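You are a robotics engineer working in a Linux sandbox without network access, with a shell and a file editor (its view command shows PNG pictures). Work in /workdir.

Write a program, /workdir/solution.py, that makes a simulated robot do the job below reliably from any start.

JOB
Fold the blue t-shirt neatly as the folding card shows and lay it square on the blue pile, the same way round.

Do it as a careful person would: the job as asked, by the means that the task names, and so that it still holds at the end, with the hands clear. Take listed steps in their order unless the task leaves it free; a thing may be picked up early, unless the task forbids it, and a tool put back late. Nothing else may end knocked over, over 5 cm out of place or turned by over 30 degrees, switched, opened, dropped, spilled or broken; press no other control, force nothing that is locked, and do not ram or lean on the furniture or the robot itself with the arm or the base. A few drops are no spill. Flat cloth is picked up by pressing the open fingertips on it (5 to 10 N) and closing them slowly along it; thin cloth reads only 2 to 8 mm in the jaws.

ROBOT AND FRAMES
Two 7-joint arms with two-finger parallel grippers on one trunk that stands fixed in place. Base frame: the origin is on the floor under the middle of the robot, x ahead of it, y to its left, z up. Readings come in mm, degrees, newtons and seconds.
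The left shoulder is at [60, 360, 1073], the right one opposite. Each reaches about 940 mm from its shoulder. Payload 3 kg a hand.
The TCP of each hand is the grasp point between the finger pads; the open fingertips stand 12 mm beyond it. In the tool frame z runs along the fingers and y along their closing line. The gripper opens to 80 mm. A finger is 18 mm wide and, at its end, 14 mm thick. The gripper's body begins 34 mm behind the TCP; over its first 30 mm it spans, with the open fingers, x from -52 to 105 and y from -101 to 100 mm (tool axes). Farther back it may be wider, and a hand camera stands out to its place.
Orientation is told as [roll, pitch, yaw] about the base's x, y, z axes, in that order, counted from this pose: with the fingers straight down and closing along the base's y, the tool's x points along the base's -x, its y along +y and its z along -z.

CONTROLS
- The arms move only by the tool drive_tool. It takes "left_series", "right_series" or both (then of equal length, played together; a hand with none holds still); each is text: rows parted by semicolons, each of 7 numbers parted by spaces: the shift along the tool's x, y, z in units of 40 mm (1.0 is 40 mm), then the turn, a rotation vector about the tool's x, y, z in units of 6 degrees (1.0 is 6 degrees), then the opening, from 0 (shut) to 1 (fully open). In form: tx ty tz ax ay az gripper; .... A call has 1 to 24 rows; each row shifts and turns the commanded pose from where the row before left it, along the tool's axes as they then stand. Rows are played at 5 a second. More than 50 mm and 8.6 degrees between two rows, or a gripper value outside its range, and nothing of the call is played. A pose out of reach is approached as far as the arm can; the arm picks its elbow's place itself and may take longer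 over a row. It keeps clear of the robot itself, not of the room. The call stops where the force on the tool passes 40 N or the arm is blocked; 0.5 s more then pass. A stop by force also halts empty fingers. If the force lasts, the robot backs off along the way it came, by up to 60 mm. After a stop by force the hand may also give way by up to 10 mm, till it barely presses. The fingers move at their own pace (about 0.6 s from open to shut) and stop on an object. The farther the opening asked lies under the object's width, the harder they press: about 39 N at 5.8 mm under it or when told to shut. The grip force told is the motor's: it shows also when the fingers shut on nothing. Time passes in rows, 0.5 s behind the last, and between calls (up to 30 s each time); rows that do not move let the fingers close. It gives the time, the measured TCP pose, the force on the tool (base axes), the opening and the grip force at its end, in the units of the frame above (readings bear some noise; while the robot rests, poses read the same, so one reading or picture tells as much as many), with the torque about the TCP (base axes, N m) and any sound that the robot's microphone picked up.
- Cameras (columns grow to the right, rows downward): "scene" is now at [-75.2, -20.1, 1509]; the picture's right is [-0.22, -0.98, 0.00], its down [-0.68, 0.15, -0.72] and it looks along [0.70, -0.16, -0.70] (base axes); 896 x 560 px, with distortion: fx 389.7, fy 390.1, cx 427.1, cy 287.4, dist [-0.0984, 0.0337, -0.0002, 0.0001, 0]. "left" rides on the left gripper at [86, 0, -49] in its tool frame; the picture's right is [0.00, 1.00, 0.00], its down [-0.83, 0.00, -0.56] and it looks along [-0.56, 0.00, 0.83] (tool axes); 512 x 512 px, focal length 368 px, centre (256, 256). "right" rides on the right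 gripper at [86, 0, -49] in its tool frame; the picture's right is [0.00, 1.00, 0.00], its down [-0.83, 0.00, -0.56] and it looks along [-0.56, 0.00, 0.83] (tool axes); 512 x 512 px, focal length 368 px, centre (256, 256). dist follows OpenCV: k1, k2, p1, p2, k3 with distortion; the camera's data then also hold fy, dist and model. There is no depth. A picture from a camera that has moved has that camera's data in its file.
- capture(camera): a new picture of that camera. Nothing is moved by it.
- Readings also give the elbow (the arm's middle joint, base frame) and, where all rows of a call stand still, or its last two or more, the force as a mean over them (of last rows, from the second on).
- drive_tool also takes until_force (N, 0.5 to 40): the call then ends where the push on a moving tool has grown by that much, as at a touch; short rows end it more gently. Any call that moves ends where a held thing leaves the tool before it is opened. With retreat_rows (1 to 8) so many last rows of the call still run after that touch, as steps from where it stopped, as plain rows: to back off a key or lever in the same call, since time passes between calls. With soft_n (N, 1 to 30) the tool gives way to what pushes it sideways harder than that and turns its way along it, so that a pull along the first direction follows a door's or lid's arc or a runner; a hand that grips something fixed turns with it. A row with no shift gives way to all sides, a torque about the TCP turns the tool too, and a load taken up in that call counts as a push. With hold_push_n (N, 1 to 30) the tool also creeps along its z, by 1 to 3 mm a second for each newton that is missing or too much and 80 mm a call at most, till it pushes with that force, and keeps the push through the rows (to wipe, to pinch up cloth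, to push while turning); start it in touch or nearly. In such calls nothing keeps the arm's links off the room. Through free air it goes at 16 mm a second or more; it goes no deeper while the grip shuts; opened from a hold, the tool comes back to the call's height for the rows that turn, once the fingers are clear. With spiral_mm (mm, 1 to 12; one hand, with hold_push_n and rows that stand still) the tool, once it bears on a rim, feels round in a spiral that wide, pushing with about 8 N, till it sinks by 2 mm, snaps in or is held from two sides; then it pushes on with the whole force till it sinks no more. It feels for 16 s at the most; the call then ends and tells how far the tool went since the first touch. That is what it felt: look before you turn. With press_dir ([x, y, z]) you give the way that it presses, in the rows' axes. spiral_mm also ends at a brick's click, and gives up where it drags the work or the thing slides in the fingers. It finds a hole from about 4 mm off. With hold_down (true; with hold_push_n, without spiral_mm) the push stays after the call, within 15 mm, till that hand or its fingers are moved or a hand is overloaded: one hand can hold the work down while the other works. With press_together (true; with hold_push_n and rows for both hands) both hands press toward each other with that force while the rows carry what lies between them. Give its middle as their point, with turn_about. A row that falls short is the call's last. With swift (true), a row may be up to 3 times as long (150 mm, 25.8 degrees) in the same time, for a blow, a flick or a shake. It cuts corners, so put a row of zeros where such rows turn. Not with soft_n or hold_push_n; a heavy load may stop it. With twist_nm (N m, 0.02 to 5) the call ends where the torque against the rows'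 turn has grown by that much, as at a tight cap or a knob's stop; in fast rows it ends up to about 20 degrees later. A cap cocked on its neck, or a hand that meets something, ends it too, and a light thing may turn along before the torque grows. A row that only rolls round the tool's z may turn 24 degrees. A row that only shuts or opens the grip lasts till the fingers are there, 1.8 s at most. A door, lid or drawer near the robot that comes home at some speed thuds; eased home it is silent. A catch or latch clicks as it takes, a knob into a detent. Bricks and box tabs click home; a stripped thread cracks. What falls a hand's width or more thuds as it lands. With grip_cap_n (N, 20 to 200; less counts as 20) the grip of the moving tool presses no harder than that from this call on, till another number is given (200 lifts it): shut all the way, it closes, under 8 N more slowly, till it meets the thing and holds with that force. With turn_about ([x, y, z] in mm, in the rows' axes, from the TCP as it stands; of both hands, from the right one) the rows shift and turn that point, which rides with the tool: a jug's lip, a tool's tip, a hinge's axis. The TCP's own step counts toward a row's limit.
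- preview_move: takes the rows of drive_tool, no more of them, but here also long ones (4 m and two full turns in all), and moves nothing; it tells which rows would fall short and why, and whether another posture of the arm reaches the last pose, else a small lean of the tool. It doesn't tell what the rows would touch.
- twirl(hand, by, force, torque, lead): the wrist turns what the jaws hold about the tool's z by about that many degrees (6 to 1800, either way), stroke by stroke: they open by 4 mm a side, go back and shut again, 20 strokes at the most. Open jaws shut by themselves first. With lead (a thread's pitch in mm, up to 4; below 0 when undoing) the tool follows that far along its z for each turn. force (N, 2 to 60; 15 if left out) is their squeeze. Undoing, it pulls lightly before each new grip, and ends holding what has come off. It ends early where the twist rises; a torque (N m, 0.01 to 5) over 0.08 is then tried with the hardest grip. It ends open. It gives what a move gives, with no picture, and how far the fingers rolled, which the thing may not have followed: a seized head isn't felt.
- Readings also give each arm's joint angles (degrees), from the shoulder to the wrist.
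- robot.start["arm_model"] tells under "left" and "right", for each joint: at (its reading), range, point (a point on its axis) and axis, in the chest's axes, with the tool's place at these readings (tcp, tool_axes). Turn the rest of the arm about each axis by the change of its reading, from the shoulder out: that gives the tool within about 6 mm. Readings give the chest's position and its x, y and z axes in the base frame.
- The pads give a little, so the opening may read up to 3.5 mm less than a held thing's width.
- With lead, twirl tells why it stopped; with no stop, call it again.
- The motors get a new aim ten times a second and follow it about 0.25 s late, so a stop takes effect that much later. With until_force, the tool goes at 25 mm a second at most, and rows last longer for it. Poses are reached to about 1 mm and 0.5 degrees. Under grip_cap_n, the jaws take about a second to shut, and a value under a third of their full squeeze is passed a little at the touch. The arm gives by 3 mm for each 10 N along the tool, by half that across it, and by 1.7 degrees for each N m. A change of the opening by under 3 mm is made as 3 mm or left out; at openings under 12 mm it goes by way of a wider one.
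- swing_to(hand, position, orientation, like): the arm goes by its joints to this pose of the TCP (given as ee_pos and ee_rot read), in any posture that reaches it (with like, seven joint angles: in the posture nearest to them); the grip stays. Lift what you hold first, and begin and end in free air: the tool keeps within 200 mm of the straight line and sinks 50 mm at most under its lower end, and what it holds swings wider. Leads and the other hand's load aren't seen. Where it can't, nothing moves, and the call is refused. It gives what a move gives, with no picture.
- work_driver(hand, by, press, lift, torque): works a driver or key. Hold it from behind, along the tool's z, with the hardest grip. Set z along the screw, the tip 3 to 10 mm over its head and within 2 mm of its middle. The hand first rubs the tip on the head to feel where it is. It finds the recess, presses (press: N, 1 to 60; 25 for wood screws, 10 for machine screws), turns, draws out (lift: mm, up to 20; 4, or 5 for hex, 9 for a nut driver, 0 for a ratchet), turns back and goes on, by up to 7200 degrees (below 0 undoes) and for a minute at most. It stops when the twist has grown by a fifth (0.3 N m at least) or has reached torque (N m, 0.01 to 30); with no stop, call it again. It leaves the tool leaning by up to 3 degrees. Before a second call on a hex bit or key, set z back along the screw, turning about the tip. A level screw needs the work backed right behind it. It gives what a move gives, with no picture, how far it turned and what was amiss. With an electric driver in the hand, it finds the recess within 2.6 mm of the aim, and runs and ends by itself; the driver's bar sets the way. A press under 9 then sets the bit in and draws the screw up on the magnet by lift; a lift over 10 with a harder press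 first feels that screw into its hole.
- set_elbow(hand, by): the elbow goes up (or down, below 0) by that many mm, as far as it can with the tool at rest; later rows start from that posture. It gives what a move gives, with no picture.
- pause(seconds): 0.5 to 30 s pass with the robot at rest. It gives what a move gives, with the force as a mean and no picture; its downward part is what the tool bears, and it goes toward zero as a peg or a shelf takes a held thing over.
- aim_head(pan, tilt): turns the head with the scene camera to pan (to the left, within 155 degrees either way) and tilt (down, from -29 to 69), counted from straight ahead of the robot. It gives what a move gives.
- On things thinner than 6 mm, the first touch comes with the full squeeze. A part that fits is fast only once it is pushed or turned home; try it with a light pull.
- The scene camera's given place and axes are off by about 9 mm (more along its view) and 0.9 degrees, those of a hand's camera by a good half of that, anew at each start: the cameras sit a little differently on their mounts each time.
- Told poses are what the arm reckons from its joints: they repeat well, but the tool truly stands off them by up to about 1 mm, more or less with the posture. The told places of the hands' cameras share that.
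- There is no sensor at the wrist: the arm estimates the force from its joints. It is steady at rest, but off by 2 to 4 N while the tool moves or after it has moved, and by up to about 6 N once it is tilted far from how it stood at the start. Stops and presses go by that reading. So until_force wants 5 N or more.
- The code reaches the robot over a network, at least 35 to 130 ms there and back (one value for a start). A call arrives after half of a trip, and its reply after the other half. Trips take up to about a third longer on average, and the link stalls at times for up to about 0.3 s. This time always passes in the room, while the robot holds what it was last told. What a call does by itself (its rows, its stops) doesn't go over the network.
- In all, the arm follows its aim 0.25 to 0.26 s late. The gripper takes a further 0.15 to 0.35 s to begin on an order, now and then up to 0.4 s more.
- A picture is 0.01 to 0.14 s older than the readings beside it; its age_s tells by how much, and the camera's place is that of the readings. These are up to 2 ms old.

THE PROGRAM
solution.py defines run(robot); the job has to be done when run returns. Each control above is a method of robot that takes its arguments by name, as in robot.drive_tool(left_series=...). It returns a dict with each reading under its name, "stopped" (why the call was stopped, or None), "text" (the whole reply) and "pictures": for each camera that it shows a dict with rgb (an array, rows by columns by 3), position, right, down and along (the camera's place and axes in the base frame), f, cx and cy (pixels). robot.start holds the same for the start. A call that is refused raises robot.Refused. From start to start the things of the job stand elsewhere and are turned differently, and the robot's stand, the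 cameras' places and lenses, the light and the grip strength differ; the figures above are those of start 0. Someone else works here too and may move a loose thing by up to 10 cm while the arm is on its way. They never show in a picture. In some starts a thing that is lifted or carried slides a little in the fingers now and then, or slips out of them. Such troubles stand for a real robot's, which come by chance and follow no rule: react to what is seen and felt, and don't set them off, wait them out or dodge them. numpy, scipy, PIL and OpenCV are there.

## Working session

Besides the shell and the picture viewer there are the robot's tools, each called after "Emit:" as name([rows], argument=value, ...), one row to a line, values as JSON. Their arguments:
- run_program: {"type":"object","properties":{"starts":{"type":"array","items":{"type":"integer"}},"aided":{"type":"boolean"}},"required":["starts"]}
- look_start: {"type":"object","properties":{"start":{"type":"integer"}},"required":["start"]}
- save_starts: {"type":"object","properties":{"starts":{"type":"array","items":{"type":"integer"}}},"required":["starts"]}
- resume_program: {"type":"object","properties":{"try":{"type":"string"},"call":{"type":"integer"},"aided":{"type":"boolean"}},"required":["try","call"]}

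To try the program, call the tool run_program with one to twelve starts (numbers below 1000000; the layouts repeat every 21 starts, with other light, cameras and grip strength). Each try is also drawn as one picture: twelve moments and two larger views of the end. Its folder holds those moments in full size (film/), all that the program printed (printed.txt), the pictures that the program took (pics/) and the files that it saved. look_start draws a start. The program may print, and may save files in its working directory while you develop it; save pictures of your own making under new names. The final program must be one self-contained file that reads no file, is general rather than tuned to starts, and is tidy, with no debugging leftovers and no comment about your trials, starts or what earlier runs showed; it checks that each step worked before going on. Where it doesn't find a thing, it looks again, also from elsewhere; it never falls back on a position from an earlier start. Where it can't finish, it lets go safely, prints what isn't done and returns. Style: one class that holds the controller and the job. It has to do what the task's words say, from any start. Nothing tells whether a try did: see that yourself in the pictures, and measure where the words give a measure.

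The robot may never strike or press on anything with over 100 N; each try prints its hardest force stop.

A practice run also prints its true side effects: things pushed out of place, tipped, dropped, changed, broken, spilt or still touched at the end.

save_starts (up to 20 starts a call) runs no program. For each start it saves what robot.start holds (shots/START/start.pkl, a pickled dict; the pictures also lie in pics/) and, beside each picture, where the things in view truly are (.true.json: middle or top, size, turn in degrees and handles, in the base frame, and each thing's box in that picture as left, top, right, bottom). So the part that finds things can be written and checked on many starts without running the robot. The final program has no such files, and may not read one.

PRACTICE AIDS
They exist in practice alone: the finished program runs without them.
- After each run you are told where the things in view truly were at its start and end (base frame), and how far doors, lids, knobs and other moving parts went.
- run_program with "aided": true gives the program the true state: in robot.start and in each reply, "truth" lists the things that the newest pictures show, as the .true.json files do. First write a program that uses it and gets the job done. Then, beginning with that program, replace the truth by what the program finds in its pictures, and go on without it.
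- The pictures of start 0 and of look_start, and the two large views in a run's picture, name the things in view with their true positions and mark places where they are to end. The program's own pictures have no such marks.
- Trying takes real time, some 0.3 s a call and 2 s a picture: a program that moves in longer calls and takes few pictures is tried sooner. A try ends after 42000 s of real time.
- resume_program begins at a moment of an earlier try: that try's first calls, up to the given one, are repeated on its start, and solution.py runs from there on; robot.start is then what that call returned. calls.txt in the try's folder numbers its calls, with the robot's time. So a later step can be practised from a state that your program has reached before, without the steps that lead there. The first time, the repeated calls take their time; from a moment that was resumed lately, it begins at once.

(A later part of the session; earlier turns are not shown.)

```bash
cd /workdir; wc -l dev/*.py
```

```text
    83 dev/base.py
    23 dev/c1.py
    28 dev/c2.py
    20 dev/c3.py
    21 dev/c4.py
    24 dev/c5.py
    69 dev/cal.py
    32 dev/chain.py
    13 dev/e1.py
    10 dev/e2.py
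     7 dev/e3.py
    27 dev/e4.py
    34 dev/e5.py
    11 dev/e6.py
    11 dev/ed.py
    37 dev/fake.py
    20 dev/g.py
    34 dev/hm.py
    67 dev/hook.py
    14 dev/k2.py
    14 dev/k3.py
    21 dev/kin.py
    22 dev/m.py
    18 dev/pinches.py
    16 dev/r1.py
     7 dev/r10.py
    27 dev/r11.py
     9 dev/r12.py
    26 dev/r13.py
    31 dev/r2.py
    23 dev/r3.py
     6 dev/r4.py
    29 dev/r5.py
     5 dev/r6.py
    27 dev/r7.py
    30 dev/r8.py
    15 dev/r9.py
    35 dev/s.py
   804 dev/sol.py
   647 dev/sol_017.py
   713 dev/sol_020.py
   692 dev/sol_025.py
   777 dev/sol_027.py
    38 dev/st.py
    16 dev/t1.py
    18 dev/t2.py
    32 dev/tl.py
    13 dev/v.py
  4696 total
```

```bash
cd /workdir; cat dev/sol.py
```

```text
"""Fold the blue t-shirt as the card shows and lay it on the blue pile.

Base frame, millimetres and degrees. The shirt is worked on lying along the
table's front edge, hem to the left and collar to the right, because only a
strip of the table is within reach.
"""
import cv2
import numpy as np
from scipy.interpolate import CubicHermiteSpline
from scipy.optimize import least_squares
from scipy.spatial.transform import Rotation

HANDS = ("left", "right")
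SIDE = {"left": 1, "right": -1}
UP = np.array([0.0, 0.0, 1.0])
FINGERTIP = 12.0
CAMERA_IN_TOOL = np.array([86.0, 0.0, -49.0])
CAMERA_AXIS = np.array([-0.5617, 0.0, 0.8274])
SHOULDER = np.array([60.0, 360.0, 1073.0])
WRIST_BACK, WRIST_ASIDE, WRIST_REACH = 207.0, 88.0, 708.0


class ShirtFolder:
    class Failed(Exception):
        """A step did not work out."""

    def __init__(self, robot):
        self.robot = robot
        self.state = dict(robot.start)
        self.aim = {h: self.measured(h) for h in HANDS}
        self.opening = {h: 1.0 for h in HANDS}
        self.mount = {h: np.zeros(6) for h in HANDS}
        self.table = 740.0
        self.p = {}

    def note(self, tag):
        pass

    # ------------------------------------------------------------ geometry

    @staticmethod
    def heading(azimuth):
        a = np.radians(azimuth)
        return np.array([np.cos(a), np.sin(a), 0.0])

    @staticmethod
    def azimuth(v):
        return float(np.degrees(np.arctan2(v[1], v[0])))

    def attitude(self, yaw, lean=0.0, toward=0.0):
        """Fingers down, turned by yaw, then leant toward an azimuth."""
        tilt = Rotation.from_rotvec(lean * self.heading(toward - 90), degrees=True)
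        return (tilt * Rotation.from_euler("z", yaw, degrees=True)).as_matrix() @ np.diag([-1.0, 1, -1])

    def at(self, xy, height):
        return np.array([xy[0], xy[1], self.table + height])

    @staticmethod
    def overreach(hand, position, axes):
        """By how much the wrist would be too far from the shoulder."""
        arm = position - WRIST_BACK * axes[:, 2] - SHOULDER * [1, SIDE[hand], 1]
        along = arm @ axes[:, 2]
        aside = np.sqrt(arm @ arm - along ** 2) - WRIST_ASIDE
        return np.hypot(along, aside) - WRIST_REACH

    def within_reach(self, hand, position, axes, toward=None, most=80, spare=0.0):
        """The axes, leant no further toward an azimuth (outward if None) than the reach calls for."""
        if toward is None:
            toward = self.azimuth(position - SHOULDER * [1, SIDE[hand], 1])
        degree = Rotation.from_rotvec(self.heading(toward - 90), degrees=True).as_matrix()
        for _ in range(most):
            miss = self.overreach(hand, position, axes)
            if miss <= -spare or self.overreach(hand, position, degree @ axes) > miss:
                break
            axes = degree @ axes
        return axes

    def pose(self, hand, position, yaw, lean=0.0, toward=None, most=80, spare=5.0):
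        position = np.asarray(position, float)
        if toward is None:
            toward = self.azimuth(position - SHOULDER * [1, SIDE[hand], 1])
        return position, self.within_reach(hand, position, self.attitude(yaw, lean, toward), toward, int(most - lean), spare)

    # -------------------------------------------------------------- motion

    def measured(self, hand):
        turn = Rotation.from_euler("xyz", self.state[hand + "_ee_rot"], degrees=True)
        return np.array(self.state[hand + "_ee_pos"], float), turn.as_matrix() @ np.diag([-1.0, 1, -1])

    def width(self, hand):
        return self.state[hand + "_grip_width"]

    def miss(self, rows, index):
        """How far the hands stand from a row, a degree counting as two millimetres."""
        def off(now, row):
            twist = np.degrees(Rotation.from_matrix(now[1].T @ row[1]).magnitude())
            return max(np.linalg.norm(now[0] - row[0]), 2 * twist)
        return max(off(self.measured(h), rows[h][index]) for h in rows)

    def send(self, rows, **options):
        """One call through rows of (position, axes, opening), counted from where the hands truly are."""
        for hand, poses in rows.items():
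            position, axes = self.measured(hand)
            text = []
            for to, to_axes, opening in poses:
                shift = axes.T @ (to - position)
                turn = Rotation.from_matrix(axes.T @ to_axes).as_rotvec(degrees=True)
                if np.linalg.norm(shift) > 49.5 or np.linalg.norm(turn) > 8.5:
                    options["swift"] = True
                text.append(" ".join(f"{v:.4f}" for v in (*shift / 40, *turn / 6, opening)))
                position, axes = to, to_axes
            options[hand + "_series"] = "; ".join(text)
            self.aim[hand], self.opening[hand] = (position, axes), opening
        self.state.update(self.robot.drive_tool(**options))

    def play(self, rows, **options):
        """Drive through the rows, going on behind one that falls a little short."""
        count, first = len(next(iter(rows.values()))), 0
        while first < count:
            last = min(first + 24, count)
            self.send({h: r[first:last] for h, r in rows.items()}, **options)
            if options and (self.state["stopped"] or last == count):
                self.aim.update({h: self.measured(h) for h in rows})
                return
            if self.miss(rows, last - 1) > 12:
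                last = 1 + min(range(first, last), key=lambda i: self.miss(rows, i))
                if self.state["stopped"] or self.miss(rows, last - 1) > 45:
                    self.aim.update({h: self.measured(h) for h in rows})
                    raise self.Failed(f"a move was cut short ({self.state['stopped'] or 'out of reach'})")
            first = last

    def leg(self, start, goal, step, turn):
        """Rows that take the hands straight from one set of poses to the next."""
        for count in range(1, 200):
            rows, fine = {}, True
            for h, (position, axes, opening) in goal.items():
                spin = Rotation.from_matrix(start[h][1].T @ axes).as_rotvec()
                rows[h] = []
                last = start[h]
                for t in np.arange(1, count + 1) / count:
                    p = start[h][0] + (position - start[h][0]) * t
                    a = self.within_reach(h, p, start[h][1] @ Rotation.from_rotvec(spin * t).as_matrix(), spare=-8)
                    fine &= np.linalg.norm(p - last[0]) <= step
                    fine &= np.degrees(Rotation.from_matrix(last[1].T @ a).magnitude()) <= turn
                    last = p, a, opening
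                    rows[h].append(last)
            if fine:
                return rows
        raise self.Failed("a move could not be planned")

    def move(self, step=120.0, turn=22.0, **ways):
        """Take the hands together through waypoints (position, axes, opening); what is left out stays."""
        options = {k: ways.pop(k) for k in list(ways) if k not in HANDS}
        ways = {h: w if isinstance(w, list) else [w] for h, w in ways.items()}
        rows = {h: [(*self.aim[h], self.opening[h])] for h in ways}
        for i in range(max(map(len, ways.values()))):
            now = {h: rows[h][-1] for h in ways}
            points = {h: (*way[min(i, len(way) - 1)], None, None, None) for h, way in ways.items()}
            goal = {h: [old if new is None else np.asarray(new, float) for old, new in zip(now[h], points[h])]
                    for h in ways}
            for h, more in self.leg(now, goal, step, turn).items():
                rows[h] += more
        self.play({h: r[1:] for h, r in rows.items()}, **options)

    def follow(self, poses, **options):
        """Carry the shirt through poses of both hands, and check that they still hold it."""
        self.move(**{h: [pose[h] for pose in poses] for h in HANDS}, **options)
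        if not self.holding():
            raise self.Failed("the shirt slipped out of the fingers")

    def holding(self):
        return all(self.width(h) > 1.0 for h in HANDS)

    def relax(self, hand):
        """Bring an elbow that has wandered aside back up."""
        if abs(self.state[hand + "_joint angles"][2]) > 24:
            try:
                self.state.update(self.robot.swing_to(
                    hand=hand, position=list(self.state[hand + "_ee_pos"]),
                    orientation=list(self.state[hand + "_ee_rot"]), like=[0, 20, 0, 90, 0, 80, 0]))
            except self.robot.Refused:
                return
            self.aim[hand] = self.measured(hand)

    def pinch(self, grips, opening, least, force=6, rows=1, step=120):
        """Press the open fingertips on the cloth and close them along it; open again if too little is caught."""
        self.move(step=step, **{h: [(p + 40 * UP, axes, opening), (p + 8 * UP,), (p,)] for h, (p, axes) in grips.items()})
        self.note("over")
        self.play({h: [(*self.aim[h], opening)] * 2 for h in grips}, hold_push_n=force)
        self.note("pressed")
        self.play({h: [(*self.aim[h], left) for left in np.linspace(opening, 0, rows + 1)[1:]] for h in grips}, hold_push_n=force)
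        self.note("pinched")
        if all(self.width(h) > least for h in grips):
            return True
        self.move(**{h: (self.aim[h][0] + 4 * UP,) for h in grips})
        self.play({h: [(*self.aim[h], opening)] for h in grips})
        self.move(step=45, **{h: (self.aim[h][0] + 36 * UP,) for h in grips})
        return False

    def let_go(self, outward, sweep):
        """Open, stroke the edge that stood in the jaws flat toward an azimuth, and rise."""
        self.play({h: [(*self.aim[h], 0.3)] for h in HANDS})
        self.note("opened")
        way = ((sweep / 2, 0), (sweep, 2), (sweep * 1.3, 24), (sweep * 1.3, 70), (sweep * 1.3, 115))
        self.move(step=49, **{h: [(self.aim[h][0] + s * self.heading(outward) + z * UP,) for s, z in way] for h in HANDS})

    # -------------------------------------------------------------- vision

    @staticmethod
    def shifted(picture, mount):
        """The picture with its camera moved and turned in its own axes."""
        axes = np.array([picture["right"], picture["down"], picture["along"]], float)
        right, down, along = Rotation.from_rotvec(mount[3:], degrees=True).as_matrix() @ axes
        return {**picture, "position": picture["position"] + mount[:3] @ axes,
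                "right": right, "down": down, "along": along}

    @staticmethod
    def project(picture, points):
        d = np.asarray(points, float) - picture["position"]
        depth = np.maximum(d @ picture["along"], 1e-3)
        x = np.clip(d @ picture["right"] / depth, -2, 2)
        y = np.clip(d @ picture["down"] / depth, -2, 2)
        k1, k2, p1, p2, k3 = picture.get("dist", np.zeros(5))
        r2 = x * x + y * y
        radial = 1 + r2 * (k1 + r2 * (k2 + r2 * k3))
        u = x * radial + 2 * p1 * x * y + p2 * (r2 + 2 * x * x)
        v = y * radial + 2 * p2 * x * y + p1 * (r2 + 2 * y * y)
        return np.stack([picture["cx"] + picture["f"] * u,
                         picture["cy"] + picture.get("fy", picture["f"]) * v], -1).astype(np.float32)

    def look(self, camera):
        """A new picture, with its mount corrected and the part that fingers hide marked."""
        picture = self.robot.capture(camera=camera)["pictures"][camera]
        picture = self.shifted(picture, self.mount.get(camera, np.zeros(6)))
        free = np.ones(picture["rgb"].shape[:2], np.uint8)
        if camera in HANDS:
            position, axes = self.measured(camera)
            gap = self.width(camera) / 2
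            for sign in (1, -1):
                box = [(x, sign * y, z) for x in (-14, 13) for y in (gap - 5, gap + 30) for z in (-30, 14)]
                corners = self.project(picture, position + np.array(box) @ axes.T)
                cv2.fillConvexPoly(free, cv2.convexHull(corners.astype(np.int32)), 0)
        picture["free"] = free
        return picture

    def camera_pose(self, hand, target, distance, axes):
        """The tool pose whose camera looks at the target from that distance."""
        for _ in range(30):
            position = target - axes @ (distance * CAMERA_AXIS + CAMERA_IN_TOOL)
            axes = self.within_reach(hand, position, axes, most=2, spare=10)
        return position, axes

    @staticmethod
    def blueness(rgb):
        colour = cv2.GaussianBlur(rgb.astype(np.float32), (0, 0), 0.8)
        return (colour[..., 2] - colour[..., 0]) / (colour[..., 2] + colour[..., 0] + 25)

    def blue(self, picture):
        """Above 0 where the picture shows blue cloth, whatever the colour cast."""
        tone = self.blueness(picture["rgb"])
        light = picture["rgb"].sum(2, dtype=np.float32)
        ground = np.percentile(tone[light > np.percentile(light, 70)], 15)
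        rich = tone[(tone > ground + 0.15) & (light > 100)]
        return tone - ground - (0.45 * (np.median(rich) - ground) if len(rich) > 300 else 0.2)

    @staticmethod
    def grid(centre, half, cell=1.0):
        """Points of a level plane; rows run along x, columns along y."""
        x = centre[0] + np.arange(-half[0], half[0], cell)
        y = centre[1] + np.arange(-half[1], half[1], cell)
        return np.stack([*np.meshgrid(x, y, indexing="ij"), np.full((len(x), len(y)), centre[2])], -1)

    def outlines(self, pictures, centre, half, cell=1.0, least=15000):
        """Outlines of the blue things in a level plane, each spot judged from the steepest view."""
        plane = self.grid(centre, half, cell)
        best = np.zeros(plane.shape[:2], np.float32)
        mask = np.zeros(plane.shape[:2], np.uint8)
        for picture in pictures:
            pixels = self.project(picture, plane)
            ray = picture["position"] - plane
            steep = ray[..., 2] / np.linalg.norm(ray, axis=-1)
            steep *= cv2.remap(picture["free"], pixels, None, cv2.INTER_NEAREST)
            shown = cv2.remap(self.blue(picture), pixels, None, cv2.INTER_LINEAR, borderMode=cv2.BORDER_REPLICATE) > 0
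            mask = np.where(steep > best, shown, mask).astype(np.uint8)
            best = np.maximum(best, steep)
        mask = cv2.morphologyEx(mask, cv2.MORPH_OPEN, np.ones((3, 3), np.uint8))
        found = cv2.findContours(mask, cv2.RETR_EXTERNAL, cv2.CHAIN_APPROX_NONE)[0]
        found = sorted(found, key=cv2.contourArea, reverse=True)
        return [plane[c[:, 0, 1], c[:, 0, 0], :2] for c in found if cv2.contourArea(c) * cell ** 2 > least]

    @staticmethod
    def area(outline):
        return cv2.contourArea(outline.astype(np.float32))

    @staticmethod
    def middle(outline):
        m = cv2.moments(outline.astype(np.float32))
        return np.array([m["m10"], m["m01"]]) / m["m00"]

    def farthest(self, outline, azimuth):
        reach = outline @ self.heading(azimuth)[:2]
        return outline[reach > reach.max() - 1.5].mean(0)

    def box(self, outline, near):
        """The smallest rectangle round an outline: middle, azimuth (close to near), length, width."""
< truncated lines 306-543 >
...om the far side toward the robot."""
        spine = max(self.edge + 165, 725)
        first = {h: (self.aim[h][0] + 90 * UP,) for h in HANDS}
        half = {"left": self.pose("left", self.at((700, 190), 350), -80, 15),
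                "right": self.pose("right", self.at((640, -250), 370), 50, 15)}
        self.follow([first, half] + [self.side_pose(640, 750, 45)] * 3, step=80)
        self.note("hanging")
        way = [(700, 740, 47), (760, 725, 52), (815, 700, 57), (860, 650, 60), (890, 585, 60), (895, 520, 58),
               (850, 465, 55, 55), (spine + 65, 405, 50, 112)]
        way += [(spine - 335 + height, height, height / 8, 112) for height in (330, 255, 180, 110)]
        way += [(spine - 290, 60, 3, 112), (spine - 338, 36, 0, 112)]
        self.follow([self.side_pose(*point) for point in way], step=140)
        self.note("spread")

    def fold_near_side(self):
        """Carry the side that is held over the back, the cuff in a wider arc than the hem corner."""
        arcs = {"left": (self.p.get("hem_radius", 86), 55, 0), "right": (self.p.get("cuff_radius", 212), 148, 35)}
        self.follow([{h: (self.at(self.aim[h][0][:2] + (radius * (1 - np.cos(a)), 0), 28 + height * np.sin(a)),
                          self.attitude(turn * a / np.pi - 90 * SIDE[h]))
                      for h, (radius, height, turn) in arcs.items()}
                     for a in np.radians((40, 70, 105, 145, 180))], step=70)
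        self.let_go(0, self.p.get("near_sweep", 0))

    def take_folded_side(self):
        """Pinch the folded near side at the hem and at the shoulder."""
        opening = 0.45
        for deeper in (0, 3, 6):
            side = self.profile(self.view_shirt(6, (190, -200)), 180, 2)
            self.note("viewed")
            x, slope = self.line(side[30:-10])
            along = side[side[:, 0] < x + slope * side[:, 1] + 12]
            ends = {"left": along[-1, 1] - 22 - deeper, "right": along[0, 1] + 22 + deeper}
            if not 520 < ends["left"] - ends["right"] < 680:
                continue
            spots = {h: (side[abs(side[:, 1] - y) < 10, 0].min() + 40 * opening - 4 + deeper, y) for h, y in ends.items()}
            self.found = spots
            if self.pinch({h: self.level_grip(h, spots[h], 8, -90 * SIDE[h], 0) for h in HANDS}, opening, 2.2):
                return
        raise self.Failed("the shirt did not come to lie spread, with one side folded in")

    def fold_far_side(self):
        """Lift the shirt by its folded side and lay its body down over the other side."""
        self.take_folded_side()
        left, right = (self.aim[h][0] for h in HANDS)
        span, middle = np.linalg.norm(left - right), (left[1] + right[1]) / 2
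        goal = 312 - span / 2

        def both(x, height, lean, y, stretch, sag=0.0):
            return {h: self.pose(h, self.at((x, y + SIDE[h] * (span + stretch) / 2), height - sag * (h == "left")),
                                 -90 * SIDE[h], lean, 0, spare=10) for h in HANDS}

        taut = self.p.get("stretch", 38)
        way = [(left[0] + 10, 70, 0, middle, 5), (left[0] + 110, 240, 15, middle, 15),
               (800, 440, 40, (middle + goal) / 2, 25), (870, 530, 55, goal, taut)]
        self.follow([both(*point) for point in way], step=70)
        self.note("peeled")
        back, top, sag, out = (self.p.get(k, v) for k, v in (("back", 55), ("top", 265), ("sag", 10), ("out", 274)))
        way = [(885, 520, 55, 0), (self.edge + 96, 380, 30, sag)] + [(self.edge - back, top, 10, sag)] * 2
        self.follow([both(x, height, lean, goal, taut, low) for x, height, lean, low in way], step=45, turn=12)
        self.note("dragged back")
        way = [(0, top - 8, taut, sag), (0.3, 225, taut, sag), (0.57, 165, taut), (0.81, 92, taut), (0.94, 45, 24), (1, 26, 12), (1, 26, 12)]
        self.follow([both(self.edge + s * out, height, 0, goal, *rest) for s, height, *rest in way], step=52, turn=12)
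        self.note("laid")
        self.let_go(0, 30)

    def take_across(self, middle, turn, width, inset, thickness, roll=0.0):
        """Pinch all layers at two spots on a line that runs away from the robot.

        The near hand pinches first and then leans back, to make room for the far arm.
        """
        opening = self.p.get("open", 0.8)
        half = width / 2 - inset
        far, near = (middle + SIDE[h] * half * self.heading(turn)[:2] for h in HANDS)
        lean = np.degrees(np.arcsin(np.clip((near[0] - 470) / 287, 0.38, 0.62)))
        tip = Rotation.from_rotvec(roll * self.heading(turn), degrees=True).as_matrix()

        def grip(hand, xy, height, lean=0):
            position, axes = self.level_grip(hand, xy, height, turn - 180 * (hand == "left"), turn, lean)
            return position, tip @ axes

        def take(hand, pose):
            for least in (6.2, 5, 3):
                if self.pinch({hand: pose}, opening, least, self.p.get("force", 8), self.p.get("rows", 4), 49):
                    return
            raise self.Failed("the layers of the shirt could not be picked up together")

        first = grip("right", near, thickness, lean - self.p.get("near_twist", 10))
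        self.found = far, near, turn, width, lean
        self.move(left=(self.at(far + (-70, 260), 260), self.attitude(-110), opening),
                  right=[(first[0] + (0, -120, 220), None, opening), (first[0] + 90 * UP, first[1])])
        take("right", first)
        held = {"left": grip("left", far, thickness), "right": grip("right", near, thickness + 6, lean)}
        self.move(step=80, right=held["right"], left=[(held["left"][0] + (-15, 130, 150), held["left"][1]), (held["left"][0] + 70 * UP,)])
        take("left", held["left"])
        back = Rotation.from_euler("z", -turn, degrees=True).as_matrix()
        self.grasp = {h: (np.array([SIDE[h] * half, 0, 0]), back @ tip.T @ held[h][1]) for h in HANDS}

    def fold_pose(self, middle, turn, tips, taut):
        """Both hands on a fold whose middle is given, turned about the vertical and each tipped about the fold.

        Taut hands draw apart a little and turn inward, which keeps the hanging sides from splaying.
        """
        spin = Rotation.from_euler("z", turn, degrees=True).as_matrix()
        poses = {}
        for h, tip in zip(HANDS, tips):
            offset, axes = self.grasp[h]
            twist = self.p.get("twist", 10) * taut * (h == "left")
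            axes = spin @ Rotation.from_euler("yx", (twist, -tip), degrees=True).as_matrix() @ axes
            lip = middle + spin @ (offset + (SIDE[h] * taut * self.p.get("draw", 0) / 2, 0, 0))
            axes = self.within_reach(h, lip - FINGERTIP * axes[:, 2], axes, spare=8)
            poses[h] = lip - FINGERTIP * axes[:, 2], axes
        return poses

    def part_hands(self):
        self.move(step=80, left=(self.aim["left"][0] + (-20, 160, 90),), right=(self.aim["right"][0] + (0, -160, 90),))
        self.move(left=((500, 450, 1100), self.attitude(-80)), right=(self.aim["right"][0] + (60, -120, 60), self.attitude(45)))
        self.relax("right")

    def fold_hem(self):
        """Lift the shirt across its middle, so that the hem comes to the collar, and lay it face down."""
        outline = self.view_shirt(10, (230, -150))
        self.note("viewed")
        near, far = self.profile(outline, 180), self.profile(outline, 0)
        y = outline[:, 1].min() + self.p.get("length", 371)
        turn = -np.degrees(np.arctan(self.line((near + far)[16:-4] / 2)[1]))
        here = abs(near[:, 1] - y) < 60
        edges = np.median(near[here, 0]), np.median(far[here, 0])
        x = np.mean(edges)
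        self.take_across(np.array([x, y]), turn, np.ptp(edges), self.p.get("inset", 45), 4)

        def both(y, height, aloft):
            tip = aloft * np.interp(y, (100, 330), (14, 27))
            return self.fold_pose(self.at((x, y), height), turn * (height < 100) * aloft, (tip, -tip), aloft)

        way = ((y, 55, 0.4), (y, 190, 1), (y + 30, 290, 1), (y + 120, 360, 1), (350, 378, 1), (365, 385, 1), (365, 385, 1))
        self.follow([both(*point) for point in way], step=50)
        self.note("lifted")
        turn = 0
        way = ((358, 375, 1), (335, 340, 1), (295, 295, 1), (190, 190, 1), (105, 95, 0.8), (62, 45, 0.3), (40, 25, 0), (40, 25, 0))
        self.follow([both(*point) for point in way], step=50)
        self.note("laid")
        self.let_go(-90, 30)

    def fetch_pile(self):
        """Press on the pile's top and slide it to where both hands reach over it.

        Its near half must stay borne by the table, so it is turned toward the left arm instead of drawn closer.
        """
        self.part_hands()
        self.find_pile()
        self.home = self.pile
        goal, turn, press = np.array([self.edge + 112, self.p.get("pile_y", -245)]), 15, 14
        for _ in range(4):
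            start, top = self.pile[0], self.pile_face + FINGERTIP - self.table
            self.move(right=[(self.at(start, top + 70), self.attitude(45), 1.0), (self.at(start, top + 20),)])
            self.move(right=(self.at(start, top - 25),), step=5, turn=8, until_force=6)
            self.pile_top = self.measured("right")[0][2] - FINGERTIP
            self.play({"right": [(*self.aim["right"], 1.0)] * 2}, hold_push_n=press)
            way = [(self.aim["right"][0] + (*(1.02 * t * (goal - start)), 0), self.attitude(45 + t * (turn - self.pile[1])))
                   for t in (0.005, 0.02, 0.055, 1)]
            self.move(right=way, step=32, turn=8, hold_push_n=press)
            self.note("dragged")
            self.pile = self.aim["right"][0][:2], *self.pile[1:]
            self.move(step=45, right=(self.aim["right"][0] + 90 * UP,))
            self.find_pile()
            self.found = self.home, self.pile
            out, left = self.pile[0] - goal
            if -12 < out < 20 and abs(left) < 22 and abs(self.pile[1] - turn) < 7:
                return
        raise self.Failed("the pile could not be brought within reach")

    def take_packet(self):
        """Pinch the folded shirt at the fold that lies opposite its collar."""
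        outline = self.view_shirt(14, (290, 0))
        self.note("viewed")
        end = outline[abs(outline[:, 1] - outline[:, 1].min() - 55) < 25, 0]
        middle = (end.min() + end.max()) / 2
        sides = np.median(end[end < middle]), np.median(end[end > middle])
        x = np.mean(sides)
        fold = outline[(abs(outline[:, 0] - x) < 100) & (outline[:, 1] < outline[:, 1].min() + 80)]
        y, slope = self.line((fold - (x, 0))[:, ::-1])
        turn = np.degrees(np.arctan(slope))
        spot = np.array([x, y + 40 * self.p.get("open", 0.8) - 4])
        self.take_across(spot, turn, np.ptp(sides), self.p.get("inset2", 45), 7, self.p.get("roll", 6))
        return spot, turn

    def lay_on_pile(self):
        """Lift the folded shirt, swing it round and lay it face up on the pile, collar first."""
        spot, turn = self.take_packet()
        way = ((0, 60, 0.4), (30, 190, 1), (50, 300, 1), (50, 380, 1))
        self.follow([self.fold_pose(self.at(spot + (0, s), height), turn, (14 * t, -14 * t), t) for s, height, t in way], step=45)
        self.note("lifted")
        centre = np.array([*self.pile[0], self.pile_top])
        along, across = self.heading(self.pile[1]), self.pile[1] + 90
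        start, over = self.at(spot + (0, 50), 380), centre + 90 * along + 390 * UP
        way = ((0, 0.2, 0.25, -10), (0.1, 0.7, 0.5, -5), (0.3, 1, 0.75, 0), (0.6, 1, 1, 5), (1, 1, 1, 10))
        self.follow([self.fold_pose(start + (over - start) * (t, t, z), turn + (across - turn) * swung, (14 + 18 * t, tip), 1)
                     for t, z, swung, tip in way], step=45, turn=12)
        self.note("carried")
        end, last = self.p.get("end", -158), self.p.get("last", 12)
        way = [(s, 375 + (200 - s) / 8, 28 + s / 16, 10 + s / 16) for s in (125, 160, 200)] + [(192, 350, 40, 20)]
        way += [(172 + (end + 50 - 172) * t, 315 - 245 * t, 40 - (40 - last) * t, 15 + (last - 15) * t * t) for t in np.linspace(0, 1, 7)]
        way += [(end + 18, 38, last, last)] + [(end, 24, last, last)] * 2
        self.follow([self.fold_pose(centre + s * along + z * UP, across, tips, min(1, z / 200)) for s, z, *tips in way], step=140)
        self.note("laid")
        self.let_go(across + 90, 30)

    def push_pile(self, face, depth, goal, turn):
        """Push the pile ahead of the open fingertips, which bear low on a face, along a curve to a place and turn."""
        lean = self.p.get("push_lean", 16)
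        start, distance = self.pile[0], np.linalg.norm(goal - self.pile[0])
        curve = CubicHermiteSpline((0, 1), (start, goal), [distance * self.heading(a + face)[:2] for a in (self.pile[1], turn)])

        def behind(t, gap=0.0, height=0.0):
            azimuth = self.azimuth(curve(t, 1))
            axes = self.attitude(azimuth - 2 * face, lean, azimuth)
            tips = self.at(curve(t), height + 1.5 + 9 * np.sin(np.radians(lean))) - (depth / 2 + 9 + gap) * self.heading(azimuth)
            return tips - FINGERTIP * axes[:, 2], axes, 1.0

        self.move(right=[behind(0, 32, height) for height in (150, 40, 12, 12)])
        self.move(right=[behind(0, 26), behind(0, 12)], step=15)
        self.note("beside")
        way = [behind(t) for t in (0, *np.linspace(8 / distance, 1, 2 + int(distance / 28)))]
        try:
            self.move(right=way, step=30)
        except self.Failed:
            pass
        self.note("pushed")
        now = self.measured("right")[0]
        t = np.clip(np.linalg.norm(now - way[0][0]) / np.linalg.norm(way[-1][0] - way[0][0]), 0, 1)
        self.pile = curve(t), *self.pile[1:]
        self.move(right=[behind(t, 30, 4), behind(t, 45, 150)], step=60)

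    def return_pile(self):
        """Steer the pile back to where it was found, and make up what is missing by straight pushes."""
        self.move(left=((500, 450, 1100), self.attitude(-80)), right=(self.aim["right"][0] + (140, 0, 120), self.attitude(90)))
        self.relax("right")
        self.inspect()
        centre, turn, length, width = self.home
        for _ in range(5):
            ahead, aside = (self.heading(self.pile[1] + face)[:2] for face in (0, -90))
            out, right = np.array([ahead, aside]) @ (centre - self.pile[0])
            if right > 250:
                self.push_pile(-90, width, centre, turn)
            elif right > 20:
                self.push_pile(-90, width, self.pile[0] + right * aside, self.pile[1])
            elif out > 20:
                self.push_pile(0, length, self.pile[0] + out * ahead, self.pile[1])
            else:
                break
            self.inspect()
            self.pile = self.stack
        if np.linalg.norm(centre - self.pile[0]) > 40:
            raise self.Failed("the pile is not back in its place")

    def inspect(self):
        pile = self.pile
        self.find_pile()
        self.stack, self.pile = self.pile, pile
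        self.found = self.stack
```

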